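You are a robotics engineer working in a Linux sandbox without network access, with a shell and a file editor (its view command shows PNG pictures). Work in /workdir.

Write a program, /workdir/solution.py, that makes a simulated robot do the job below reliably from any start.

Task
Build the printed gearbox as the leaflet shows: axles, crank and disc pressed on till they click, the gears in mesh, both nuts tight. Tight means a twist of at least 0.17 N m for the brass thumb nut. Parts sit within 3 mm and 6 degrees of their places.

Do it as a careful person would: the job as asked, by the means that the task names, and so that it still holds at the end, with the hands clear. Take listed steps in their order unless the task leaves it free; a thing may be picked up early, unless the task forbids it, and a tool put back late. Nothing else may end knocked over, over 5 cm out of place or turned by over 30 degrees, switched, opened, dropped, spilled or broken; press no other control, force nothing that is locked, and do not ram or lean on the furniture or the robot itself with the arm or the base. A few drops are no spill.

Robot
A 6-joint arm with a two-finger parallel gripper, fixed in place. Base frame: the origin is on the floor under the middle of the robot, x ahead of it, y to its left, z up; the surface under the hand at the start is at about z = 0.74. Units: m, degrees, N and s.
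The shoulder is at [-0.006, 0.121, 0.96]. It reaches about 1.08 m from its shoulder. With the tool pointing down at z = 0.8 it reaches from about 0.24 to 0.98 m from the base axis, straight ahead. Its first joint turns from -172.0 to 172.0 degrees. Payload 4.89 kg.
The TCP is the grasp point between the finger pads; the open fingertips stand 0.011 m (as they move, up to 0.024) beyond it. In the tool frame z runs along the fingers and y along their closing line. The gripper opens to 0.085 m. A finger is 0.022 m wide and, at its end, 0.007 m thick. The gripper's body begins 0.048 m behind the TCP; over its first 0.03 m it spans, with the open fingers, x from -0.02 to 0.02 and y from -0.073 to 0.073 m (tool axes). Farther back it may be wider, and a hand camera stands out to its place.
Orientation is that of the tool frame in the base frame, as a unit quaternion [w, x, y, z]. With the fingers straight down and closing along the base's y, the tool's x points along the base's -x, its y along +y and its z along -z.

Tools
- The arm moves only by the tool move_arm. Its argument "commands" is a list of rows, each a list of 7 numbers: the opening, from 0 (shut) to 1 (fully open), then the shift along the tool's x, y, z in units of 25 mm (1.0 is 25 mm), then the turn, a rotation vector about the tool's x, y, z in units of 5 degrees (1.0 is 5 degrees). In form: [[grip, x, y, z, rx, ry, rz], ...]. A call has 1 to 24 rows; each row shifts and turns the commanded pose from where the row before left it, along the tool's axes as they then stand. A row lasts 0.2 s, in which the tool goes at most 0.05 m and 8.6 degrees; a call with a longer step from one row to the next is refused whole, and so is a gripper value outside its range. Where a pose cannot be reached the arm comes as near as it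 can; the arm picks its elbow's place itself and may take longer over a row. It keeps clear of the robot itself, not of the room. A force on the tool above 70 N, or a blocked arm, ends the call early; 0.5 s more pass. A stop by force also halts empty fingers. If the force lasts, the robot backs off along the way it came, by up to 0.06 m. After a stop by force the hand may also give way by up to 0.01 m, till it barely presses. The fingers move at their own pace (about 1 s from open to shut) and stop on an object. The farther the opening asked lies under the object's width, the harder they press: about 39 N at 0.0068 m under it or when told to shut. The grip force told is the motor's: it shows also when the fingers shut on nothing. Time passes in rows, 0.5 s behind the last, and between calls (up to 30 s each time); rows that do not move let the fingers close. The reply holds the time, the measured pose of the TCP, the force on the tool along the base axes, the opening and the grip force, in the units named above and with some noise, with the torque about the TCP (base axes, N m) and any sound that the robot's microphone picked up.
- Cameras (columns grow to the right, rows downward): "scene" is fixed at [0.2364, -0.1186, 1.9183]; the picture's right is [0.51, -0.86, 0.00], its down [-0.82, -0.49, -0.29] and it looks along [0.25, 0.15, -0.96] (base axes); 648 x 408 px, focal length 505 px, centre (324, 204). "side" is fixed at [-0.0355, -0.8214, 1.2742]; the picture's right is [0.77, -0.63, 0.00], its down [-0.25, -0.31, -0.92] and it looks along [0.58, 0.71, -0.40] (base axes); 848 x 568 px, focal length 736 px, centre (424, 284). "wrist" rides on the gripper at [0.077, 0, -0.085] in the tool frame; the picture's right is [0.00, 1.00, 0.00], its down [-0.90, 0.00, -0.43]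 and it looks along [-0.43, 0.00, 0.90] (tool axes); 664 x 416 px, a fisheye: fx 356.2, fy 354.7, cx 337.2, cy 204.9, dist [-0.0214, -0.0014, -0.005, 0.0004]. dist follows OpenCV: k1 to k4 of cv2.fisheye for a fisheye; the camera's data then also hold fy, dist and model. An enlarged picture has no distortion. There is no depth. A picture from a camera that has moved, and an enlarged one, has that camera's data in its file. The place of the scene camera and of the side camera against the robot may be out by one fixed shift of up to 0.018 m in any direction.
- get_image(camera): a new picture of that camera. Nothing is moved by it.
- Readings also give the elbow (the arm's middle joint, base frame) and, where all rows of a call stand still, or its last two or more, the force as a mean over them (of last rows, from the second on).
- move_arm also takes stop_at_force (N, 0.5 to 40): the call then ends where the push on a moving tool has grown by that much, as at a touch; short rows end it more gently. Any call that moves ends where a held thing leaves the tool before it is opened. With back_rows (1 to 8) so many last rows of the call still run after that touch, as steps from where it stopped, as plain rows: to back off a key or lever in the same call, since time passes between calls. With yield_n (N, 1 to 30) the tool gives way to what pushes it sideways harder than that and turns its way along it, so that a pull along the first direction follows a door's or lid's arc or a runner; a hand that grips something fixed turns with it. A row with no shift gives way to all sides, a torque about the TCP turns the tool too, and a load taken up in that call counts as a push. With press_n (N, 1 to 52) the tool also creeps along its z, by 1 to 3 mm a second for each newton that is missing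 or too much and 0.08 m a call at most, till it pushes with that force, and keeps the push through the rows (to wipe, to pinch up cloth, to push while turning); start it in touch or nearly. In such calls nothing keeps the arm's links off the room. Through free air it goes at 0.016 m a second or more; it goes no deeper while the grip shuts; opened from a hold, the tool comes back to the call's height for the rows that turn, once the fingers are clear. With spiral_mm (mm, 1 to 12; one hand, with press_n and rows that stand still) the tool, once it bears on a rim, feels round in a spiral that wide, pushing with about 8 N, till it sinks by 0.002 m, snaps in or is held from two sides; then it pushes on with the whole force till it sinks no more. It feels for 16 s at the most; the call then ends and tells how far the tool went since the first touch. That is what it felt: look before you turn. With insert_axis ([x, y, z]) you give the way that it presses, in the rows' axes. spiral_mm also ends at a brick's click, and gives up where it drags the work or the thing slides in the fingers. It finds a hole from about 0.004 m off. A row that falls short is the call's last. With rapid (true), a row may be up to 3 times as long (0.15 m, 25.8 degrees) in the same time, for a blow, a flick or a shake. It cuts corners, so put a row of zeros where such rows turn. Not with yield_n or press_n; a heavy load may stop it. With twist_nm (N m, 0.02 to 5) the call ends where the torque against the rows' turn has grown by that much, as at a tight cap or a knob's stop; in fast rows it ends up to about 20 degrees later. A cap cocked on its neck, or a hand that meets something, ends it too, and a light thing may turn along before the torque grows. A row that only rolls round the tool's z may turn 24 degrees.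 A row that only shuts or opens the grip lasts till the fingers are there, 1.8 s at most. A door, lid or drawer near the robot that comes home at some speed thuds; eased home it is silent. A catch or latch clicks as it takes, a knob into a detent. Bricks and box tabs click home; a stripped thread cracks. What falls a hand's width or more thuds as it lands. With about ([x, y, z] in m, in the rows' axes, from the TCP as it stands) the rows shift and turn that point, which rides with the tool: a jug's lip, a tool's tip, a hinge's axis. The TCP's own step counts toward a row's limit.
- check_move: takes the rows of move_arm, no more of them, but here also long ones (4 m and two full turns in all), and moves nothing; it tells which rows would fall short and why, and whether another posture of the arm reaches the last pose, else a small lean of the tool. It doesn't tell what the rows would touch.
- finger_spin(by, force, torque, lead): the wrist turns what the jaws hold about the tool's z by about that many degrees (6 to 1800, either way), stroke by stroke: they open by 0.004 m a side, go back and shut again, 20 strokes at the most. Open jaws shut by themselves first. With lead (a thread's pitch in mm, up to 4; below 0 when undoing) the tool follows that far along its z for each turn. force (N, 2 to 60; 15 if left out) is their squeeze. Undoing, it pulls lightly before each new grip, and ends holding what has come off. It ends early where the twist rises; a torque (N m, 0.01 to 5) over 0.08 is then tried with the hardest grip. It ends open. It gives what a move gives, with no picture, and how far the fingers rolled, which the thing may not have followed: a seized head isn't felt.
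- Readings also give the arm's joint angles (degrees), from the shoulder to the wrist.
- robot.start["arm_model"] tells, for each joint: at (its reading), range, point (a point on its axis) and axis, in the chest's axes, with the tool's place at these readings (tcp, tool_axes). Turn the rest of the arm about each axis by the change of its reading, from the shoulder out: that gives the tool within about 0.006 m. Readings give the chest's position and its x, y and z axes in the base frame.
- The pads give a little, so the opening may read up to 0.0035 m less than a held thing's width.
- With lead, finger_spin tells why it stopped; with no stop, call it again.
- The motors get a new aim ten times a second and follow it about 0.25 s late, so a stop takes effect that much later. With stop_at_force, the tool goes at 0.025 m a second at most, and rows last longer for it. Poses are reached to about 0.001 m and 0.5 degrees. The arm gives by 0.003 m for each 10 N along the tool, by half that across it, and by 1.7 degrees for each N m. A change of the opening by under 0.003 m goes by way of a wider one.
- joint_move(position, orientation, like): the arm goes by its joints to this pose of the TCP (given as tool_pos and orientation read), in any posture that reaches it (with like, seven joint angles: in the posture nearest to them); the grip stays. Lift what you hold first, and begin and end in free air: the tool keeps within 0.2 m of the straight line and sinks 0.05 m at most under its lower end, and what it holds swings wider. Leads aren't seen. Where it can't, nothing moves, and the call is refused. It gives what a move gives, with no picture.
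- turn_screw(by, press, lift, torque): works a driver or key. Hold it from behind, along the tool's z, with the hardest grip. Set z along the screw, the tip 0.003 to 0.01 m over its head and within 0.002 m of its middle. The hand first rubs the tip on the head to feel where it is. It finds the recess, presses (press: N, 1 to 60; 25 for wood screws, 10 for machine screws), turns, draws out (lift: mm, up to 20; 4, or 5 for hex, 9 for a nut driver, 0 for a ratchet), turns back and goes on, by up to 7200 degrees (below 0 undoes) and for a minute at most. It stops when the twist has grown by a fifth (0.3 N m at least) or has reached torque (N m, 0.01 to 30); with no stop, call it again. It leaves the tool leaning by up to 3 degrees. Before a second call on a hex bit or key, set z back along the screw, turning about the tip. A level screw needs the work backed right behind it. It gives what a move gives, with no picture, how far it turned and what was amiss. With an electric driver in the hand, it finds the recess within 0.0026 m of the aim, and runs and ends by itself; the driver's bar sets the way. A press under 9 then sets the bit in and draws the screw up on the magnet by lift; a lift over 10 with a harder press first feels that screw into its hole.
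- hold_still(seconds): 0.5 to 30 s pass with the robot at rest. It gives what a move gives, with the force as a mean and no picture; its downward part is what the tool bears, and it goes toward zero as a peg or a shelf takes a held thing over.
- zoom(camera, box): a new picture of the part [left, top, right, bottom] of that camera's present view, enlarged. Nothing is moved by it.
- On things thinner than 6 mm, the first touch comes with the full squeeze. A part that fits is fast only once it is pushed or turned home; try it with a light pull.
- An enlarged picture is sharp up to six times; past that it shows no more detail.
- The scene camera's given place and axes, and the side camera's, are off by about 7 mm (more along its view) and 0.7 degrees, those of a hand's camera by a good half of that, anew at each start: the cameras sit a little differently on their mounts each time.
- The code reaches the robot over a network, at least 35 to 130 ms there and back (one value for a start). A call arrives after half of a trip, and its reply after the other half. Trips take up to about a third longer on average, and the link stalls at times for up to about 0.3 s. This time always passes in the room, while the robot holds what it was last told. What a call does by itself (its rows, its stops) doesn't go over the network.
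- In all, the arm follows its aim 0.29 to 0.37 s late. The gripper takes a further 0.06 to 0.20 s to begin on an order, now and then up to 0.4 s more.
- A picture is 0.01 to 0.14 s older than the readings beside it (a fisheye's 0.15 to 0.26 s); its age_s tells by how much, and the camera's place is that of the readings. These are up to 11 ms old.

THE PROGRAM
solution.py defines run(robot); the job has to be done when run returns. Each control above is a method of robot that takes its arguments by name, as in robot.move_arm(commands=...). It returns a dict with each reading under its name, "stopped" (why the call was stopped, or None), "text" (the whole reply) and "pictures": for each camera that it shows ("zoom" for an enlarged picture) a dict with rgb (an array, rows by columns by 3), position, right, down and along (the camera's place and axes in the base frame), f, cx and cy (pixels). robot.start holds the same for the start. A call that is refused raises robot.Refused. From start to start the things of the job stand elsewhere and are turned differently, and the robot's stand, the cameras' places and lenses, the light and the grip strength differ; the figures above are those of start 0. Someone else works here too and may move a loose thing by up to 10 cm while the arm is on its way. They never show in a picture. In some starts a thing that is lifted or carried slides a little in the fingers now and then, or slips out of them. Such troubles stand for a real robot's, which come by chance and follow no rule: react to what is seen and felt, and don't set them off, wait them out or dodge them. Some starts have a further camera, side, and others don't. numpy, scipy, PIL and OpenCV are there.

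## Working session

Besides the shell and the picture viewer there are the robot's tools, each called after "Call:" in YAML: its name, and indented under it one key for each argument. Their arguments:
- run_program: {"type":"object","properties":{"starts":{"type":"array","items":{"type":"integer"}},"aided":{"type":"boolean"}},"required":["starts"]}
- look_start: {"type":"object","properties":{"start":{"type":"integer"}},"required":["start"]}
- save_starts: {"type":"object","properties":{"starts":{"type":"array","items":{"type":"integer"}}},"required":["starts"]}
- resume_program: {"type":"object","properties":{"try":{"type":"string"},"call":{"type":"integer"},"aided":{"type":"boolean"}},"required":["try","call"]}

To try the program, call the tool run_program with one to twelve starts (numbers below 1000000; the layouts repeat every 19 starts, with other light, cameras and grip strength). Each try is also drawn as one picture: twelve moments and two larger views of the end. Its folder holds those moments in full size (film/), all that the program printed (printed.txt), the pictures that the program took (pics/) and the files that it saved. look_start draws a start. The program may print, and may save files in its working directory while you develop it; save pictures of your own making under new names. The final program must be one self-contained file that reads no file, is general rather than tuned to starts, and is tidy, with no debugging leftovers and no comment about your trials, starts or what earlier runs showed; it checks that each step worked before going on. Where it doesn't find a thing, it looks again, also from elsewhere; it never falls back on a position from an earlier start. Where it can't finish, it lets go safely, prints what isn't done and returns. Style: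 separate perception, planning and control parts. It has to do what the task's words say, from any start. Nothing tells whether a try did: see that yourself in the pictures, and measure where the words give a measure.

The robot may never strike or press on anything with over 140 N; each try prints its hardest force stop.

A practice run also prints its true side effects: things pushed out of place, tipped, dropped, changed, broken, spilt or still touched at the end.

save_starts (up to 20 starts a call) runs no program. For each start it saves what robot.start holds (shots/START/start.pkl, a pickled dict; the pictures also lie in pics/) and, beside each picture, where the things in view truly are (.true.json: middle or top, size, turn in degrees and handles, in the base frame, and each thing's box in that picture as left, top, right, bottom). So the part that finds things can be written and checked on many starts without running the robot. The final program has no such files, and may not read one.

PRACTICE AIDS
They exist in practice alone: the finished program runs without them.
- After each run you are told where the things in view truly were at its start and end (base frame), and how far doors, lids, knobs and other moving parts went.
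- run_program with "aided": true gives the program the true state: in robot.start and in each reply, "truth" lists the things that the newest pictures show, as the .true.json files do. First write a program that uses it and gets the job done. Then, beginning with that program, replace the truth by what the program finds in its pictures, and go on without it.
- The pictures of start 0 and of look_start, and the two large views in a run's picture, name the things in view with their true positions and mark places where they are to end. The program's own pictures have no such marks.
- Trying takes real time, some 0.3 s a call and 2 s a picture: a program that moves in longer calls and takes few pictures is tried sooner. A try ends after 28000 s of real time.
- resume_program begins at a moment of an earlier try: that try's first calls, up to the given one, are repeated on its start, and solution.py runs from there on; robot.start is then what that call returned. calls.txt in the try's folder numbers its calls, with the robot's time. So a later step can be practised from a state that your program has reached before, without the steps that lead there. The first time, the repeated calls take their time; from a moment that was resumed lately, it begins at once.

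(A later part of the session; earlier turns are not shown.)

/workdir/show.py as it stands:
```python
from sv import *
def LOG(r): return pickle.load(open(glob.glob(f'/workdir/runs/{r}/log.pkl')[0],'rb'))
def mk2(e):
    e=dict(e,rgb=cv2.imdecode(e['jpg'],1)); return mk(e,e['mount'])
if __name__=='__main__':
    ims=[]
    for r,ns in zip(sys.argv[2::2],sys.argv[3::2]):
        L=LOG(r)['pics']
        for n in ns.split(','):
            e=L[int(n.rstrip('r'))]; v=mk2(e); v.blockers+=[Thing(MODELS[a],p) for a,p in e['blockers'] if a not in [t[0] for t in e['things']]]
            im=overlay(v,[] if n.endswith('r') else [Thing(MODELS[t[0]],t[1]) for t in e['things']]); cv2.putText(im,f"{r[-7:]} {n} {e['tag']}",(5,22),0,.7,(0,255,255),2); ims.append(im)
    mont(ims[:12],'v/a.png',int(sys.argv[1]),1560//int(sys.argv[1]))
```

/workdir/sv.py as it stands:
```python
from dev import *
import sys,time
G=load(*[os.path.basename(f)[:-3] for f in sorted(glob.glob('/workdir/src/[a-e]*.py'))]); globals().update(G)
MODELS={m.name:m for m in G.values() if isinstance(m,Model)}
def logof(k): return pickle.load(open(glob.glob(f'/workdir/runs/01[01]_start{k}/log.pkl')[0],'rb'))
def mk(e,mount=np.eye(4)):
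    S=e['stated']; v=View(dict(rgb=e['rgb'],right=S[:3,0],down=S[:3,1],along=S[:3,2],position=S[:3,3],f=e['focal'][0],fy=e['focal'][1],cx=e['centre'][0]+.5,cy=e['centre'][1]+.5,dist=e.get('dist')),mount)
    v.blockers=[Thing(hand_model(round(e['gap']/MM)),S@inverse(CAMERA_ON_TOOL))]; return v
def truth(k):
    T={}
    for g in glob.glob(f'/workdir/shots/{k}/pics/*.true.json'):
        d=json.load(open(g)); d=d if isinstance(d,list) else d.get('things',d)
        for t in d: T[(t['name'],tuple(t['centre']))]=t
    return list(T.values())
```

Call:
run_program:
  starts: [2,64,3,4,6,8,10,12]
  aided: true

```text
start 2: the program ran to its end; ended at 1536 s after 768 calls; force stops 0; side effects: none; picture: runs/021_start2/film.png
truly, at the start (base frame, m): gearbox base middle [0.544, 0.06, 0.785], turned -1.0 degrees; short spacer middle [0.543, 0.426, 0.744], turned 61.0 degrees; medium spacer middle [0.721, 0.452, 0.755], turned -15.0 degrees; long spacer middle [0.821, 0.023, 0.753], turned 104.0 degrees; medium spacer middle [0.929, 0.437, 0.749], turned 45.0 degrees; short spacer middle [0.637, 0.317, 0.75], turned -82.0 degrees; orange tall pinion middle [0.707, -0.121, 0.779], turned 1.0 degrees; blue double gear middle [0.746, -0.436, 0.749], turned -154.0 degrees; green double gear middle [0.76, -0.019, 0.749], turned -173.0 degrees; red output gear middle [0.528, -0.198, 0.759], turned -104.0 degrees; bridge bar middle [0.778, -0.235, 0.762], turned -90.0 degrees; bridge pillar middle [0.814, 0.11, 0.763], turned 74.0 degrees; bridge pillar middle [0.65, 0.564, 0.763], turned 176.0 degrees; steel axle middle [0.763, 0.435, 0.781], turned -91.0 degrees; steel axle middle [0.762, 0.375, 0.781], turned -91.0 degrees; steel axle middle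 [0.76, 0.315, 0.781], turned -91.0 degrees
truly, at the end (base frame, m): gearbox base middle [0.542, 0.061, 0.785], turned -1.0 degrees; short spacer middle [0.543, 0.426, 0.744], turned 61.0 degrees; medium spacer middle [0.721, 0.452, 0.755], turned -16.0 degrees; long spacer middle [0.601, 0.06, 0.775], turned 118.0 degrees; medium spacer middle [0.929, 0.437, 0.749], turned 45.0 degrees; short spacer middle [0.637, 0.317, 0.75], turned -82.0 degrees; orange tall pinion middle [0.484, 0.063, 0.795], turned -56.0 degrees; blue double gear middle [0.746, -0.436, 0.749], turned -154.0 degrees; green double gear middle [0.76, -0.019, 0.749], turned -173.0 degrees; red output gear middle [0.6, 0.06, 0.808], turned -74.0 degrees; bridge bar middle [0.543, 0.062, 0.812], turned -1.0 degrees; bridge pillar middle [0.438, 0.064, 0.785], turned 72.0 degrees; bridge pillar middle [0.646, 0.059, 0.785], turned 145.0 degrees; steel axle middle [0.6, 0.06, 0.783], turned -105.0 degrees; steel axle middle [0.562, 0.061, 0.783], turned -107.0 degrees; steel axle middle [0.523, 0.062, 0.783], turned -107.0 degrees
487 INDUCED DROP crank 0 mm aside
491 the crank at x = -58 mm: it slipped out of the fingers
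590 the crank at x = -58 mm: it is no longer where it was
655 the crank at x = -58 mm: it slipped out of the fingers
776 INDUCED DROP crank 8 mm aside
779 the crank at x = -58 mm: it slipped out of the fingers
894 the crank at x = -58 mm: it is no longer where it was
1010 INDUCED DROP crank 1 mm aside
1013 the crank at x = -58 mm: it slipped out of the fingers
1165 INDUCED DROP disc 0 mm aside
1168 the disc at x = 58 mm: it slipped out of the fingers
1213 INDUCED DROP thumb nut 7 mm aside
1216 the thumb nut at x = -104 mm: it slipped out of the fingers
1333 INDUCED DROP thumb nut 11 mm aside
1336 the thumb nut at x = -104 mm: it slipped out of the fingers
1536 Stopped: short build done
1536 Not done: the short spacer at x = -19 mm, the medium spacer at x = 19 mm, the blue gear at x = -19 mm, the green gear at x = 19 mm, the medium spacer at x = -19 mm, the short spacer at x = 19 mm, the thumb nut at x = 104 mm

start 64: the program ran to its end; ended at 1269 s after 665 calls; force stops 0; side effects: none; picture: runs/021_start64/film.png
truly, at the start (base frame, m): gearbox base middle [0.564, 0.098, 0.785], turned -92.0 degrees; short spacer middle [0.6, 0.402, 0.75], turned 79.0 degrees; medium spacer middle [0.649, 0.137, 0.749], turned -131.0 degrees; long spacer middle [0.756, 0.456, 0.753], turned 92.0 degrees; medium spacer middle [0.682, 0.011, 0.749], turned 77.0 degrees; short spacer middle [0.742, 0.128, 0.744], turned 135.0 degrees; orange tall pinion middle [0.762, -0.168, 0.773], turned 51.0 degrees; blue double gear middle [0.861, -0.143, 0.749], turned -2.0 degrees; green double gear middle [0.458, -0.105, 0.749], turned -6.0 degrees; red output gear middle [0.315, -0.249, 0.759], turned 59.0 degrees; bridge bar middle [0.678, -0.185,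 0.762], turned -90.0 degrees; bridge pillar middle [0.777, 0.386, 0.763], turned 8.0 degrees; bridge pillar middle [0.357, 0.374, 0.763], turned 33.0 degrees; steel axle middle [0.666, 0.495, 0.781], turned -90.0 degrees; steel axle middle [0.666, 0.435, 0.781], turned -90.0 degrees; steel axle middle [0.666, 0.375, 0.781], turned -90.0 degrees
truly, at the end (base frame, m): gearbox base middle [0.565, 0.097, 0.785], turned -93.0 degrees; short spacer middle [0.6, 0.402, 0.75], turned 79.0 degrees; medium spacer middle [0.649, 0.137, 0.749], turned -131.0 degrees; long spacer middle [0.562, 0.039, 0.775], turned -31.0 degrees; medium spacer middle [0.682, 0.011, 0.749], turned 77.0 degrees; short spacer middle [0.735, 0.13, 0.744], turned 125.0 degrees; orange tall pinion middle [0.568, 0.155, 0.795], turned -153.0 degrees; blue double gear middle [0.861, -0.143, 0.749], turned -2.0 degrees; green double gear middle [0.458, -0.105, 0.749], turned -6.0 degrees; red output gear middle [0.562, 0.039, 0.808], turned 32.0 degrees; bridge bar middle [0.565, 0.097, 0.812], turned -94.0 degrees; bridge pillar middle [0.56, -0.007, 0.785], turned -100.0 degrees; bridge pillar middle [0.571, 0.201, 0.785], turned 88.0 degrees; steel axle middle [0.562, 0.039, 0.783], turned 147.0 degrees; steel axle middle [0.564, 0.077, 0.783], turned 147.0 degrees; steel axle middle [0.566, 0.116, 0.783], turned -18.0 degrees
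488 INDUCED DROP crank 6 mm aside
491 the crank at x = -58 mm: it slipped out of the fingers
544 INDUCED DROP crank 1 mm aside
547 the crank at x = -58 mm: it slipped out of the fingers
663 INDUCED DROP crank 8 mm aside
668 the crank at x = -58 mm: it slipped out of the fingers
824 INDUCED DROP disc 2 mm aside
828 the disc at x = 58 mm: it slipped out of the fingers
870 INDUCED DROP thumb nut 7 mm aside
873 the thumb nut at x = -104 mm: it slipped out of the fingers
1050 the thumb nut at x = -104 mm: it is no longer where it was
1056 the thumb nut at x = -104 mm: it is no longer where it was
1091 INDUCED DROP thumb nut 4 mm aside
1094 the thumb nut at x = -104 mm: it slipped out of the fingers
1269 Stopped: short build done
1269 Not done: the short spacer at x = -19 mm, the medium spacer at x = 19 mm, the blue gear at x = -19 mm, the green gear at x = 19 mm, the medium spacer at x = -19 mm, the short spacer at x = 19 mm, the thumb nut at x = 104 mm

start 3: the program ran to its end; ended at 963 s after 513 calls; force stops 0; side effects: none; picture: runs/021_start3/film.png
truly, at the start (base frame, m): gearbox base middle [0.612, 0.012, 0.785], turned -90.0 degrees; short spacer middle [0.619, 0.507, 0.744], turned 105.0 degrees; medium spacer middle [0.539, 0.096, 0.749], turned -27.0 degrees; long spacer middle [0.597, 0.416, 0.759], turned 74.0 degrees; medium spacer middle [0.516, -0.092, 0.749], turned 41.0 degrees; short spacer middle [0.464, 0.134, 0.744], turned -91.0 degrees; orange tall pinion middle [0.538, 0.003, 0.773], turned -4.0 degrees; blue double gear middle [0.91, -0.263, 0.749], turned -42.0 degrees; green double gear middle [0.715, 0.081, 0.749], turned 34.0 degrees; red output gear middle [0.457, -0.172, 0.759], turned 99.0 degrees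; bridge bar middle [0.728, -0.285, 0.762], turned -90.0 degrees; bridge pillar middle [0.774, 0.357, 0.763], turned 120.0 degrees; bridge pillar middle [0.72, 0.239, 0.769], turned 17.0 degrees; steel axle middle [0.693, 0.404, 0.781], turned -91.0 degrees; steel axle middle [0.693, 0.344, 0.781], turned -91.0 degrees; steel axle middle [0.692, 0.284, 0.781], turned -91.0 degrees
truly, at the end (base frame, m): gearbox base middle [0.611, 0.013, 0.785], turned -90.0 degrees; short spacer middle [0.619, 0.507, 0.744], turned 105.0 degrees; medium spacer middle [0.539, 0.096, 0.749], turned -27.0 degrees; long spacer middle [0.611, -0.045, 0.775], turned -50.0 degrees; medium spacer middle [0.516, -0.092, 0.749], turned 41.0 degrees; short spacer middle [0.464, 0.134, 0.744], turned -91.0 degrees; orange tall pinion middle [0.611, 0.071, 0.795], turned -72.0 degrees; blue double gear middle [0.91, -0.263, 0.749], turned -42.0 degrees; green double gear middle [0.715, 0.081, 0.749], turned 34.0 degrees; red output gear middle [0.611, -0.045, 0.808], turned 45.0 degrees; bridge bar middle [0.611, 0.013, 0.812], turned -90.0 degrees; bridge pillar middle [0.611, -0.091, 0.785], turned 16.0 degrees; bridge pillar middle [0.611, 0.117, 0.785], turned -88.0 degrees; steel axle middle [0.611, -0.045, 0.783], turned 167.0 degrees; steel axle middle [0.611, -0.007, 0.783], turned 164.0 degrees; steel axle middle [0.611, 0.032, 0.783], turned 164.0 degrees
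502 INDUCED DROP crank 2 mm aside
506 the crank at x = -58 mm: it slipped out of the fingers
590 INDUCED DROP crank 2 mm aside
593 the crank at x = -58 mm: it slipped out of the fingers
881 the crank at x = -58 mm: there is no place to set it down
885 the crank at x = -58 mm: there is no place to set it down
892 the crank at x = -58 mm: there is no place to set it down
899 the crank at x = -58 mm: there is no place to set it down
903 the crank at x = -58 mm: there is no place to set it down
907 the crank at x = -58 mm: there is no place to set it down
911 the crank at x = -58 mm: there is no place to set it down
917 the crank at x = -58 mm: there is no place to set it down
924 the crank at x = -58 mm: there is no place to set it down
931 the crank at x = -58 mm: there is no place to set it down
938 the crank at x = -58 mm: there is no place to set it down
942 the crank at x = -58 mm: there is no place to set it down
948 the crank at x = -58 mm: there is no place to set it down
952 the crank at x = -58 mm: there is no place to set it down
963 Stopped: the crank at x = -58 mm could not be fitted
963 Not done: the crank at x = -58 mm, the disc at x = 58 mm, the thumb nut at x = -104 mm, the short spacer at x = -19 mm, the medium spacer at x = 19 mm, the blue gear at x = -19 mm, the green gear at x = 19 mm, the medium spacer at x = -19 mm, the short spacer at x = 19 mm, the thumb nut at x = 104 mm

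start 4: the program ran to its end; ended at 1825 s after 932 calls; force stops 0; side effects: none; picture: runs/021_start4/film.png
truly, at the start (base frame, m): gearbox base middle [0.578, 0.091, 0.785], turned 12.0 degrees; short spacer middle [0.7, 0.286, 0.75], turned -154.0 degrees; medium spacer middle [0.88, 0.485, 0.749], turned -34.0 degrees; long spacer middle [0.536, 0.274, 0.753], turned -98.0 degrees; medium spacer middle [0.712, 0.229, 0.755], turned 18.0 degrees; short spacer middle [0.733, 0.094, 0.744], turned 59.0 degrees; orange tall pinion middle [0.638, -0.02, 0.773], turned -107.0 degrees; blue double gear middle [0.47, -0.181, 0.749], turned -39.0 degrees; green double gear middle [0.728, -0.223, 0.755], turned 102.0 degrees; red output gear middle [0.763, 0.019, 0.759], turned -78.0 degrees; bridge bar middle [0.809, -0.236, 0.762], turned -86.0 degrees; bridge pillar middle [0.649, 0.372, 0.769], turned -5.0 degrees; bridge pillar middle [0.795, 0.338, 0.769], turned 117.0 degrees; steel axle middle [0.766, 0.445, 0.781], turned -90.0 degrees; steel axle middle [0.766, 0.385, 0.781], turned -90.0 degrees; steel axle middle [0.766, 0.325, 0.781], turned -90.0 degrees
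truly, at the end (base frame, m): gearbox base middle [0.578, 0.091, 0.785], turned 12.0 degrees; short spacer middle [0.7, 0.286, 0.75], turned -154.0 degrees; medium spacer middle [0.88, 0.485, 0.749], turned -34.0 degrees; long spacer middle [0.635, 0.103, 0.775], turned -99.0 degrees; medium spacer middle [0.712, 0.229, 0.755], turned 18.0 degrees; short spacer middle [0.733, 0.094, 0.744], turned 59.0 degrees; orange tall pinion middle [0.521, 0.079, 0.795], turned -2.0 degrees; blue double gear middle [0.47, -0.181, 0.749], turned -39.0 degrees; green double gear middle [0.728, -0.223, 0.755], turned 102.0 degrees; red output gear middle [0.635, 0.103, 0.808], turned -60.0 degrees; bridge bar middle [0.578, 0.092, 0.812], turned 12.0 degrees; bridge pillar middle [0.476, 0.071, 0.785], turned -10.0 degrees; bridge pillar middle [0.679, 0.113, 0.785], turned 114.0 degrees; steel axle middle [0.635, 0.103, 0.783], turned -157.0 degrees; steel axle middle [0.597, 0.095, 0.783], turned -94.0 degrees; steel axle middle [0.559, 0.087, 0.783], turned -93.0 degrees
223 the axle at x = 58 mm: it stuck 11 mm above its place
268 the axle at x = 58 mm: it stuck 14 mm above its place
350 the axle at x = 58 mm: it stuck 7 mm above its place
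370 the axle at x = 58 mm: there is no way to its place with this grip
667 INDUCED DROP crank 1 mm aside
672 the crank at x = -58 mm: it slipped out of the fingers
800 the crank at x = -58 mm: it is no longer where it was
919 INDUCED DROP crank 2 mm aside
923 the crank at x = -58 mm: it slipped out of the fingers
1009 INDUCED DROP crank 1 mm aside
1012 the crank at x = -58 mm: it slipped out of the fingers
1059 the crank at x = -58 mm: it does not show in its place
1204 INDUCED DROP disc 2 mm aside
1208 the disc at x = 58 mm: it slipped out of the fingers
1261 INDUCED DROP disc 3 mm aside
1264 the disc at x = 58 mm: it slipped out of the fingers
1467 INDUCED DROP thumb nut 4 mm aside
1470 the thumb nut at x = -104 mm: it slipped out of the fingers
1521 INDUCED DROP thumb nut 1 mm aside
1524 the thumb nut at x = -104 mm: it slipped out of the fingers
1824 Stopped: short build done
1824 Not done: the short spacer at x = -19 mm, the medium spacer at x = 19 mm, the blue gear at x = -19 mm, the green gear at x = 19 mm, the medium spacer at x = -19 mm, the short spacer at x = 19 mm, the thumb nut at x = 104 mm

start 6: the program ran to its end; ended at 1328 s after 706 calls; force stops 0; side effects: none; picture: runs/021_start6/film.png
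truly, at the start (base frame, m): gearbox base middle [0.752, 0.272, 0.785], turned 22.0 degrees; short spacer middle [0.562, 0.626, 0.744], turned 81.0 degrees; medium spacer middle [0.506, 0.718, 0.749], turned 31.0 degrees; long spacer middle [0.331, 0.59, 0.753], turned -176.0 degrees; medium spacer middle [0.681, 0.407, 0.749], turned 168.0 degrees; short spacer middle [0.55, 0.209, 0.744], turned -14.0 degrees; orange tall pinion middle [0.963, 0.023, 0.779], turned -134.0 degrees; blue double gear middle [0.782, -0.094, 0.749], turned 23.0 degrees; green double gear middle [0.606, 0.135, 0.749], turned 31.0 degrees; red output gear middle [0.851, 0.159, 0.765], turned 69.0 degrees; bridge bar middle [0.964, 0.136, 0.762], turned -45.0 degrees; bridge pillar middle [0.623, 0.541, 0.763], turned 11.0 degrees; bridge pillar middle [0.38, 0.477, 0.769], turned 114.0 degrees; steel axle middle [0.474, 0.609, 0.781], turned -45.0 degrees; steel axle middle [0.517, 0.566, 0.781], turned -45.0 degrees; steel axle middle [0.559, 0.524, 0.781], turned -45.0 degrees
truly, at the end (base frame, m): gearbox base middle [0.75, 0.271, 0.785], turned 22.0 degrees; short spacer middle [0.562, 0.626, 0.744], turned 81.0 degrees; medium spacer middle [0.506, 0.718, 0.749], turned 31.0 degrees; long spacer middle [0.804, 0.293, 0.775], turned 147.0 degrees; medium spacer middle [0.681, 0.407, 0.749], turned 168.0 degrees; short spacer middle [0.55, 0.209, 0.744], turned -14.0 degrees; orange tall pinion middle [0.696, 0.25, 0.795], turned -34.0 degrees; blue double gear middle [0.782, -0.094, 0.749], turned 23.0 degrees; green double gear middle [0.606, 0.135, 0.749], turned 31.0 degrees; red output gear middle [0.804, 0.293, 0.808], turned 93.0 degrees; bridge bar middle [0.75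, 0.272, 0.812], turned 22.0 degrees; bridge pillar middle [0.653, 0.233, 0.785], turned 3.0 degrees; bridge pillar middle [0.847, 0.31, 0.785], turned 91.0 degrees; steel axle middle [0.804, 0.293, 0.783], turned -68.0 degrees; steel axle middle [0.768, 0.279, 0.783], turned -68.0 degrees; steel axle middle [0.732, 0.264, 0.783], turned -53.0 degrees
607 INDUCED DROP crank 10 mm aside
614 INDUCED DROP crank 1 mm aside
618 the crank at x = -58 mm: it slipped out of the fingers
866 INDUCED DROP crank 2 mm aside
870 the crank at x = -58 mm: it slipped out of the fingers
923 INDUCED DROP disc 1 mm aside
929 the disc at x = 58 mm: it slipped out of the fingers
1021 INDUCED DROP disc 3 mm aside
1025 the disc at x = 58 mm: it slipped out of the fingers
1216 INDUCED DROP thumb nut 7 mm aside
1220 the thumb nut at x = -104 mm: it slipped out of the fingers
1269 INDUCED DROP thumb nut 1 mm aside
1273 the thumb nut at x = -104 mm: it slipped out of the fingers
1328 Stopped: short build done
1328 Not done: the short spacer at x = -19 mm, the medium spacer at x = 19 mm, the blue gear at x = -19 mm, the green gear at x = 19 mm, the medium spacer at x = -19 mm, the short spacer at x = 19 mm, the thumb nut at x = 104 mm

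start 8: the program ran to its end; ended at 829 s after 481 calls; force stops 0; side effects: none; picture: runs/021_start8/film.png
truly, at the start (base frame, m): gearbox base middle [0.659, -0.019, 0.785], turned 21.0 degrees; short spacer middle [0.572, 0.209, 0.744], turned 126.0 degrees; medium spacer middle [0.885, 0.336, 0.749], turned -10.0 degrees; long spacer middle [0.655, 0.164, 0.759], turned 81.0 degrees; medium spacer middle [0.578, 0.116, 0.749], turned -78.0 degrees; short spacer middle [0.842, 0.386, 0.75], turned -94.0 degrees; orange tall pinion middle [0.684, -0.338, 0.779], turned 163.0 degrees; blue double gear middle [0.844, -0.073, 0.749], turned -111.0 degrees; green double gear middle [0.561, -0.298, 0.749], turned -78.0 degrees; red output gear middle [0.941, -0.318, 0.759], turned 65.0 degrees; bridge bar middle [0.828, -0.335, 0.762], turned -90.0 degrees; bridge pillar middle [0.737, 0.292, 0.769], turned 104.0 degrees; bridge pillar middle [0.918, 0.277, 0.763], turned 130.0 degrees; steel axle middle [0.816, 0.345, 0.781], turned -90.0 degrees; steel axle middle [0.816, 0.285, 0.781], turned -90.0 degrees; steel axle middle [0.816, 0.225, 0.781], turned -90.0 degrees
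truly, at the end (base frame, m): gearbox base middle [0.659, -0.019, 0.785], turned 21.0 degrees; short spacer middle [0.572, 0.209, 0.744], turned 126.0 degrees; medium spacer middle [0.885, 0.336, 0.749], turned -10.0 degrees; long spacer middle [0.713, 0.002, 0.775], turned 101.0 degrees; medium spacer middle [0.578, 0.116, 0.749], turned -78.0 degrees; short spacer middle [0.842, 0.386, 0.75], turned -94.0 degrees; orange tall pinion middle [0.604, -0.04, 0.795], turned -143.0 degrees; blue double gear middle [0.844, -0.073, 0.749], turned -111.0 degrees; green double gear middle [0.561, -0.298, 0.749], turned -78.0 degrees; red output gear middle [0.713, 0.002, 0.808], turned 128.0 degrees; bridge bar middle [0.659, -0.018, 0.812], turned 21.0 degrees; bridge pillar middle [0.562, -0.057, 0.785], turned 110.0 degrees; bridge pillar middle [0.756, 0.018, 0.785], turned 135.0 degrees; steel axle middle [0.713, 0.002, 0.783], turned -83.0 degrees; steel axle middle [0.677, -0.012, 0.783], turned -84.0 degrees; steel axle middle [0.641, -0.026, 0.783], turned -69.0 degrees
527 INDUCED DROP crank 2 mm aside
532 the crank at x = -58 mm: it slipped out of the fingers
649 INDUCED DROP crank 1 mm aside
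653 the crank at x = -58 mm: it slipped out of the fingers
829 Stopped: no crank was found
829 Not done: the crank at x = -58 mm, the disc at x = 58 mm, the thumb nut at x = -104 mm, the short spacer at x = -19 mm, the medium spacer at x = 19 mm, the blue gear at x = -19 mm, the green gear at x = 19 mm, the medium spacer at x = -19 mm, the short spacer at x = 19 mm, the thumb nut at x = 104 mm

start 10: the program ran to its end; ended at 1056 s after 533 calls; force stops 0; side effects: none; picture: runs/021_start10/film.png
truly, at the start (base frame, m): gearbox base middle [0.652, 0.046, 0.785], turned -90.0 degrees; short spacer middle [0.579, 0.453, 0.744], turned -172.0 degrees; medium spacer middle [0.772, 0.107, 0.749], turned 6.0 degrees; long spacer middle [0.786, 0.053, 0.753], turned 6.0 degrees; medium spacer middle [0.492, 0.54, 0.749], turned -119.0 degrees; short spacer middle [0.724, 0.175, 0.744], turned 81.0 degrees; orange tall pinion middle [0.539, 0.025, 0.773], turned -7.0 degrees; blue double gear middle [0.668, -0.183, 0.755], turned -88.0 degrees; green double gear middle [0.626, -0.309, 0.755], turned 97.0 degrees; red output gear middle [0.812, -0.028, 0.759], turned 157.0 degrees; bridge bar middle [0.778, -0.235, 0.762], turned -90.0 degrees; bridge pillar middle [0.502, 0.24, 0.763], turned -124.0 degrees; bridge pillar middle [0.789, 0.162, 0.763], turned -89.0 degrees; steel axle middle [0.766, 0.445, 0.781], turned -90.0 degrees; steel axle middle [0.766, 0.385, 0.781], turned -90.0 degrees; steel axle middle [0.766, 0.325, 0.781], turned -90.0 degrees
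truly, at the end (base frame, m): gearbox base middle [0.652, 0.047, 0.785], turned -90.0 degrees; short spacer middle [0.579, 0.453, 0.744], turned -172.0 degrees; medium spacer middle [0.772, 0.107, 0.749], turned 6.0 degrees; long spacer middle [0.652, -0.011, 0.775], turned -88.0 degrees; medium spacer middle [0.492, 0.54, 0.749], turned -119.0 degrees; short spacer middle [0.761, 0.165, 0.744], turned -114.0 degrees; orange tall pinion middle [0.652, 0.106, 0.795], turned -11.0 degrees; blue double gear middle [0.668, -0.183, 0.755], turned -88.0 degrees; green double gear middle [0.626, -0.309, 0.755], turned 97.0 degrees; red output gear middle [0.652, -0.011, 0.808], turned 86.0 degrees; bridge bar middle [0.652, 0.047, 0.812], turned -90.0 degrees; bridge pillar middle [0.652, -0.057, 0.785], turned 130.0 degrees; bridge pillar middle [0.652, 0.151, 0.785], turned 1.0 degrees; steel axle middle [0.652, -0.011, 0.783], turned 150.0 degrees; steel axle middle [0.652, 0.028, 0.783], turned 165.0 degrees; steel axle middle [0.652, 0.067, 0.783], turned 166.0 degrees
542 INDUCED DROP crank 1 mm aside
546 the crank at x = -58 mm: it slipped out of the fingers
591 INDUCED DROP disc 10 mm aside
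595 the disc at x = 58 mm: it slipped out of the fingers
676 INDUCED DROP disc 11 mm aside
680 the disc at x = 58 mm: it slipped out of the fingers
773 INDUCED DROP thumb nut 11 mm aside
776 the thumb nut at x = -104 mm: it slipped out of the fingers
831 INDUCED DROP thumb nut 11 mm aside
835 the thumb nut at x = -104 mm: it slipped out of the fingers
894 the thumb nut at x = -104 mm: the fingers met something
955 the thumb nut at x = -104 mm: it slipped out of the fingers
1056 Stopped: short build done
1056 Not done: the short spacer at x = -19 mm, the medium spacer at x = 19 mm, the blue gear at x = -19 mm, the green gear at x = 19 mm, the medium spacer at x = -19 mm, the short spacer at x = 19 mm, the thumb nut at x = 104 mm

start 12: the program ran to its end; ended at 2314 s after 1165 calls; force stops 0; side effects: none; picture: runs/021_start12/film.png
truly, at the start (base frame, m): gearbox base middle [0.712, 0.111, 0.785], turned -90.0 degrees; short spacer middle [0.66, 0.598, 0.744], turned 172.0 degrees; medium spacer middle [0.663, 0.413, 0.755], turned -15.0 degrees; long spacer middle [0.633, 0.226, 0.753], turned -111.0 degrees; medium spacer middle [0.579, 0.159, 0.749], turned -44.0 degrees; short spacer middle [0.74, 0.58, 0.744], turned 116.0 degrees; orange tall pinion middle [0.583, -0.008, 0.773], turned -164.0 degrees; blue double gear middle [0.584, -0.329, 0.749], turned 97.0 degrees; green double gear middle [0.847, 0.113, 0.749], turned 62.0 degrees; red output gear middle [0.867, 0.014, 0.759], turned 64.0 degrees; bridge bar middle [0.828, -0.185, 0.762], turned -90.0 degrees; bridge pillar middle [0.786, 0.276, 0.769], turned -56.0 degrees; bridge pillar middle [0.95, 0.394, 0.763], turned -48.0 degrees; steel axle middle [0.816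, 0.495, 0.781], turned -90.0 degrees; steel axle middle [0.816, 0.435, 0.781], turned -90.0 degrees; steel axle middle [0.816, 0.375, 0.781], turned -90.0 degrees
truly, at the end (base frame, m): gearbox base middle [0.712, 0.111, 0.785], turned -90.0 degrees; short spacer middle [0.66, 0.598, 0.744], turned 172.0 degrees; medium spacer middle [0.663, 0.413, 0.755], turned -15.0 degrees; long spacer middle [0.712, 0.053, 0.775], turned 124.0 degrees; medium spacer middle [0.579, 0.159, 0.749], turned -44.0 degrees; short spacer middle [0.74, 0.58, 0.744], turned 116.0 degrees; orange tall pinion middle [0.712, 0.17, 0.795], turned -50.0 degrees; blue double gear middle [0.584, -0.329, 0.749], turned 97.0 degrees; green double gear middle [0.847, 0.113, 0.749], turned 62.0 degrees; red output gear middle [0.712, 0.053, 0.808], turned -13.0 degrees; bridge bar middle [0.711, 0.111, 0.812], turned -90.0 degrees; bridge pillar middle [0.711, 0.215, 0.785], turned 19.0 degrees; bridge pillar middle [0.712, 0.007, 0.785], turned -142.0 degrees; steel axle middle [0.712, 0.053, 0.783], turned 150.0 degrees; steel axle middle [0.712, 0.092, 0.783], turned 165.0 degrees; steel axle middle [0.712, 0.13, 0.783], turned 165.0 degrees
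526 INDUCED DROP crank 10 mm aside
532 the crank at x = -58 mm: it slipped out of the fingers
614 INDUCED DROP crank 2 mm aside
618 the crank at x = -58 mm: it slipped out of the fingers
728 the crank at x = -58 mm: it slipped out of the fingers
807 the crank at x = -58 mm: the fingers met something
876 the crank at x = -58 mm: it is no longer where it was
932 the crank at x = -58 mm: there is no way to it
991 the crank at x = -58 mm: it is no longer where it was
1083 the crank at x = -58 mm: it is no longer where it was
1175 the crank at x = -58 mm: it is no longer where it was
1283 INDUCED DROP crank 4 mm aside
1286 the crank at x = -58 mm: it slipped out of the fingers
1411 the crank at x = -58 mm: it slipped out of the fingers
1579 INDUCED DROP disc 12 mm aside
1583 the disc at x = 58 mm: it slipped out of the fingers
1674 the disc at x = 58 mm: it is no longer where it was
1709 INDUCED DROP disc 5 mm aside
1714 the disc at x = 58 mm: it slipped out of the fingers
1821 the disc at x = 58 mm: it is no longer where it was
1894 INDUCED DROP thumb nut 2 mm aside
1898 the thumb nut at x = -104 mm: it slipped out of the fingers
1953 INDUCED DROP thumb nut 4 mm aside
1956 the thumb nut at x = -104 mm: it slipped out of the fingers
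2314 Stopped: time cap
2314 Not done: the thumb nut at x = -104 mm, the short spacer at x = -19 mm, the medium spacer at x = 19 mm, the blue gear at x = -19 mm, the green gear at x = 19 mm, the medium spacer at x = -19 mm, the short spacer at x = 19 mm, the thumb nut at x = 104 mm
```

```bash
cd /workdir; cat tr.sh; ./tr.sh 021_start3 593 905 200 | grep -v "send<travel" | head -120
```

```text
#!/bin/bash
# tr.sh run from to
awk -v a=$2 -v b=$3 '$1+0>=a && $1+0<=b' runs/$1/trace.txt | sed -E 's/stopped in row//; s/the force on the tool changed by as much as was asked.*/FORCE/; s/it sank and bears again.*(\[.the tool went)/SANK \1/; s/the tool went since the first touch//; s/ +/ /g; s/<carry_out//' | cut -c1-${4:-200}
 593.3 send<_sight3 [613.2 79.4 871.8] held@[-56.6 1.3 85.4] F [-0.6, 0.2, 3.6] Mz 0.0 gap 0.0 32.0 
 593.3 !! the crank at x = -58 mm: it slipped out of the fingers
 594.8 send<set_fingers [613.5 79.4 872. ] F [0.2, 0.2, 3.6] Mz 0.0 gap 0.01 0.0 
 595.9 send<rise [613.5 79.4 872. ] F [-1.0, 0.1, 3.2] Mz -0.02 gap 0.01 0.1 
 598.0 send<set_fingers [613.1 79.2 870.3] F [0.3, -0.6, 0.7] Mz -0.02 gap 0.0853 0.1 
 598.0 pic 101 on_pin
 598.0 base True base [611.9 13.9 738.6] yaw -90.1 tilt 0.0 m 0.81
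 598.0 on pin crank [-0. 0.1 4.4] yaw -156.8 m 0.24
 602.1 pic 102 on_pin
 602.1 base True base [612. 14. 738.6] yaw -90.1 tilt 0.0 m 0.73
 602.1 on pin crank [ 0. 0. -0.5] yaw -63.8 m 0.22
 608.0 pic 103 on_pin
 608.0 base True base [611.7 13.8 738.6] yaw -90.0 tilt 0.0 m 0.83
 608.0 on pin crank [ 0. 0. -1.1] yaw 66.5 m 0.22
 613.8 pic 104 scan<scan_around
 617.0 pic 105 scan<scan_around
 622.0 pic 106 scan<scan_around
 622.0 resting 0s 
 622.0 stray 3s crank [678. 113. 749.] 0.63 t151
 629.2 pic 107 close_up<examine
 632.9 pic 108 close_up<examine
 638.1 pic 109 close_up<examine
 638.1 fit crank [677.9 116.5 738.6] yaw -86.9 tilt 0.0 m 0.29
 638.1 anyhow 3s crank [674. 119.3 766.6] yaw -259.9 tilt 158.5 m 0.56
 645.1 pic 110 scan<scan_around
 648.9 pic 111 scan<scan_around
 652.7 pic 112 scan<scan_around
 656.6 pic 113 scan<scan_around
 656.6 resting 1s 
 656.6 stray 4s crank [667. 113. 766.] 0.40 t47
 666.4 pic 114 close_up<examine
 669.6 pic 115 close_up<examine
 674.6 pic 116 close_up<examine
 674.6 fit crank [674.9 114.7 738.6] yaw -77.7 tilt 0.0 m 0.31
 674.6 anyhow 4s crank [674.9 114.7 738.6] yaw -77.7 tilt 0.0 m 0.31
 681.9 pic 117 scan<survey
 684.5 pic 118 scan<survey
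 687.0 pic 119 scan<survey
 690.6 pic 120 scan<survey
 692.8 pic 121 scan<survey
 695.5 pic 122 scan<survey
 699.3 pic 123 scan<survey
 703.4 pic 124 scan<survey
 705.9 pic 125 scan<survey
 705.9 resting 1s crank [675. 115. 759.] 0.45
 712.9 pic 126 close_up<examine
 712.9 fit crank [676.4 95. 738.6] yaw -54.5 tilt 0.0 m 0.22
 716.3 pic 127 close_up<examine
 716.3 fit crank [675. 113.8 738.6] yaw -77.4 tilt 0.0 m 0.31
 721.6 pic 128 close_up<examine
 721.6 fit crank [675. 114.2 738.6] yaw -77.8 tilt 0.0 m 0.33
 721.6 fit crank [674.6 114.2 738.6] yaw -77.1 tilt 0.0 m 0.32
 721.6 anyhow 4s crank [670.6 113.5 778.2] yaw -257.3 tilt 168.5 m 0.40
 721.6 stray 5s 
 735.3 pic 129 scan<survey
 738.0 pic 130 scan<survey
 740.6 pic 131 scan<survey
 744.1 pic 132 scan<survey
 746.3 pic 133 scan<survey
 748.9 pic 134 scan<survey
 752.8 pic 135 scan<survey
 755.4 pic 136 scan<survey
 758.0 pic 137 scan<survey
 758.0 resting 1s 
 758.0 stray 4s 
 771.4 pic 138 scan<survey
 774.0 pic 139 scan<survey
 776.5 pic 140 scan<survey
 780.1 pic 141 scan<survey
 782.5 pic 142 scan<survey
 785.2 pic 143 scan<survey
 789.0 pic 144 scan<survey
 791.6 pic 145 scan<survey
 794.3 pic 146 scan<survey
 794.3 resting 1s 
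 794.3 stray 5s crank [679. 113. 749.] 0.63 t154
 804.8 pic 147 close_up<examine
 808.4 pic 148 close_up<examine
 813.9 pic 149 close_up<examine
 813.9 fit crank [674.9 114.5 738.6] yaw -77.8 tilt 0.0 m 0.34
 813.9 anyhow 4s crank [674.5 119.3 767.7] yaw -260.1 tilt 159.8 m 0.70
 822.3 pic 150 close_up<examine
 825.9 pic 151 close_up<examine
 831.2 pic 152 close_up<examine
 831.2 fit crank [674.7 113.7 738.6] yaw -77.2 tilt 0.0 m 0.31
 831.2 anyhow 4s crank [674.9 119. 767.4] yaw -260.3 tilt 160.3 m 0.69
 831.2 pic 153 revisit<choose
 831.2 grip 20s pitch 60 yaw -263 held [-1.4 0. 14.6] w 0.026 o 0.040 direct False cost 38.2
 856.6 send<set_fingers [680.1 106.1 852.5] F [0.1, -0.6, 0.5] Mz 0.01 gap 0.0402 0.0 
 864.7 pic 154 grasp<fetch
 864.7 refit crank [675.3 119.4 767.4] yaw -260.5 tilt 160.3 m 0.64 moved [0.4 0.4 0. ]
 867.0 send<grasp [674.9 131.9 776.5] F [0.0, -0.1, -0.1] Mz 0.01 gap 0.0402 0.0 
 868.6 send<set_fingers [674.9 131.9 776.7] F [-0.4, 0.3, 0.9] Mz 0.0 gap 0.0274 41.7 
 868.6 pic 155 grasp<fetch
 868.6 in hand crank moved [ 0.1 -0.1 0.1] tilt 160.3 m 0.69 (was 0.64)
 870.5 send<fetch [674.3 130.6 806.7] held@[-104. 64.3 36.7] F [0.7, 0.3, -0.8] Mz 0.0 gap 0.0274 42.2 
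 878.7 pic 156 park<fetch
 878.7 in hand crank moved [-0. -0.1 -0.3] tilt 85.1 m 0.53 (was 0.69)
 881.2 !! the crank at x = -58 mm: there is no place to set it down
 883.1 send<rise [459.3 28.2 885.5] held@[ -7.8 -140.5 117.2] F [0.3, 0.1, -1.0] Mz -0.02 gap 0.0268 41.7 
 885.4 !! the crank at x = -58 mm: there is no place to set it down
 887.3 send<rise [460.1 29.7 885.8] held@[ -9.4 -139.5 117.6] F [0.2, -0.3, 0.5] Mz -0.02 gap 0.0268 41.8 
 889.6 pic 157 park<line_up
 889.6 in hand crank moved [-0. 0.2 0.1] tilt 85.4 m 0.54 (was 0.53)
 892.1 !! the crank at x = -58 mm: there is no place to set it down
 894.0 send<rise [459.5 30.4 886.5] held@[ -9.9 -140.1 118.3] F [0.2, -0.2, 0.7] Mz -0.01 gap 0.0268 41.4 
 896.2 pic 158 park<fit
 896.2 in hand crank moved [-0. -0. 0.] tilt 85.0 m 0.61 (was 0.54)
 898.7 !! the crank at x = -58 mm: there is no place to set it down
 900.6 send<rise [459.7 27.3 888.9] held@[ -7. -139.9 120.6] F [0.0, 0.0, -0.5] Mz -0.02 gap 0.0268 41.9 
 902.7 !! the crank at x = -58 mm: there is no place to set it down
 904.6 send<rise [457.1 30.4 887. ] held@[ -10.1 -142.5 118.7] F [-0.3, 0.5, -0.2] Mz -0.03 gap 0.0268 41.6 
```

```bash
cd /workdir && ./tr.sh 021_start8 649 830 200 | grep -v "send<travel" | head -70
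```

```text
 649.0 send<_sight3 [604.9 -37.4 870.1] held@[-56.9 1.7 81.9] F [1.2, 0.8, -1.5] Mz -0.03 gap 0.0269 42.8 
 649.0 !! INDUCED DROP crank 1 mm aside
 652.7 send<_sight3 [604.9 -37.4 870.1] held@[-56.9 1.7 81.9] F [-0.5, -0.2, -0.6] Mz 0.03 gap 0.0161 42.6 
 652.7 !! the crank at x = -58 mm: it slipped out of the fingers
 654.2 send<set_fingers [604.9 -37.4 870.1] F [-0.4, 0.2, 0.0] Mz 0.01 gap 0.0259 0.0 
 655.3 send<rise [604.9 -37.4 870.1] F [0.4, -0.7, 0.8] Mz -0.02 gap 0.0259 0.0 
 657.5 send<set_fingers [604.9 -37.4 870.1] F [-0.6, 0.1, -0.9] Mz -0.01 gap 0.0852 0.0 
 657.5 pic 113 on_pin
 657.5 base True base [659. -18.6 738.9] yaw 21.3 tilt 0.0 m 0.90
 657.5 on pin crank [-0. 0.1 0.4] yaw -18.8 m 0.26
 661.6 pic 114 on_pin
 661.6 base True base [659.3 -18.3 738.9] yaw 21.3 tilt 0.0 m 0.69
 661.6 on pin crank [-0. -0. 0.] yaw -35.8 m 0.20
 668.6 pic 115 on_pin
 668.6 base True base [659.2 -18.8 738.9] yaw 21.0 tilt 0.0 m 0.71
 668.6 on pin crank [0.1 0. 6.7] yaw 15.5 m 0.17
 672.1 pic 116 scan<scan_around
 675.3 pic 117 scan<scan_around
 680.3 pic 118 scan<scan_around
 680.3 resting 0s 
 680.3 stray 5s 
 688.2 pic 119 scan<scan_around
 691.9 pic 120 scan<scan_around
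 695.7 pic 121 scan<scan_around
 699.5 pic 122 scan<scan_around
 699.5 resting 0s 
 699.5 stray 13s 
 718.0 pic 123 scan<survey
 720.6 pic 124 scan<survey
 723.0 pic 125 scan<survey
 726.4 pic 126 scan<survey
 728.5 pic 127 scan<survey
 731.1 pic 128 scan<survey
 734.8 pic 129 scan<survey
 737.3 pic 130 scan<survey
 739.5 pic 131 scan<survey
 739.5 resting 1s 
 739.5 stray 6s 
 754.1 pic 132 scan<survey
 756.7 pic 133 scan<survey
 759.3 pic 134 scan<survey
 762.5 pic 135 scan<survey
 764.7 pic 136 scan<survey
 767.3 pic 137 scan<survey
 770.9 pic 138 scan<survey
 773.5 pic 139 scan<survey
 776.7 pic 140 scan<survey
 776.7 resting 1s 
 776.7 stray 6s 
 791.3 pic 141 scan<survey
 794.0 pic 142 scan<survey
 796.5 pic 143 scan<survey
 800.0 pic 144 scan<survey
 802.1 pic 145 scan<survey
 804.7 pic 146 scan<survey
 809.8 pic 147 scan<survey
 813.9 pic 148 scan<survey
 816.2 pic 149 scan<survey
 816.2 resting 1s 
 816.2 stray 6s 
 824.8 send<rise [ 895.3 -388.7 990.8] F [1.2, 0.3, 0.1] Mz -0.02 gap 0.0852 0.0 
 826.0 send<set_fingers [ 895.3 -388.7 990.8] F [0.1, 0.0, -0.4] Mz 0.03 gap 0.0852 0.1 
 827.1 send<set_fingers [ 895.3 -388.7 990.8] F [-0.1, 0.5, 0.3] Mz 0.02 gap 0.0852 0.0 
 828.2 send<rise [ 895.3 -388.7 990.8] F [-0.6, -0.9, -0.1] Mz 0.0 gap 0.0852 0.2 
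 829.3 send<set_fingers [ 895.4 -388.7 990.8] F [-1.3, -1.0, -0.9] Mz -0.02 gap 0.0852 0.1 
 829.3 !! Stopped: no crank was found
 829.3 !! Not done: the crank at x = -58 mm, the disc at x = 58 mm, the thumb nut at x = -104 mm, the short spacer at x = -19 mm, the medium spacer at x = 19 mm, the blue gear at x = -19 mm, the green
```

```bash
cd /workdir && python show.py 4 021_start3 150,151,152,156 021_start8 113r,114r,115r,120r 021_start3 101r,107r,108r,109r
```

```text
(no output)
```

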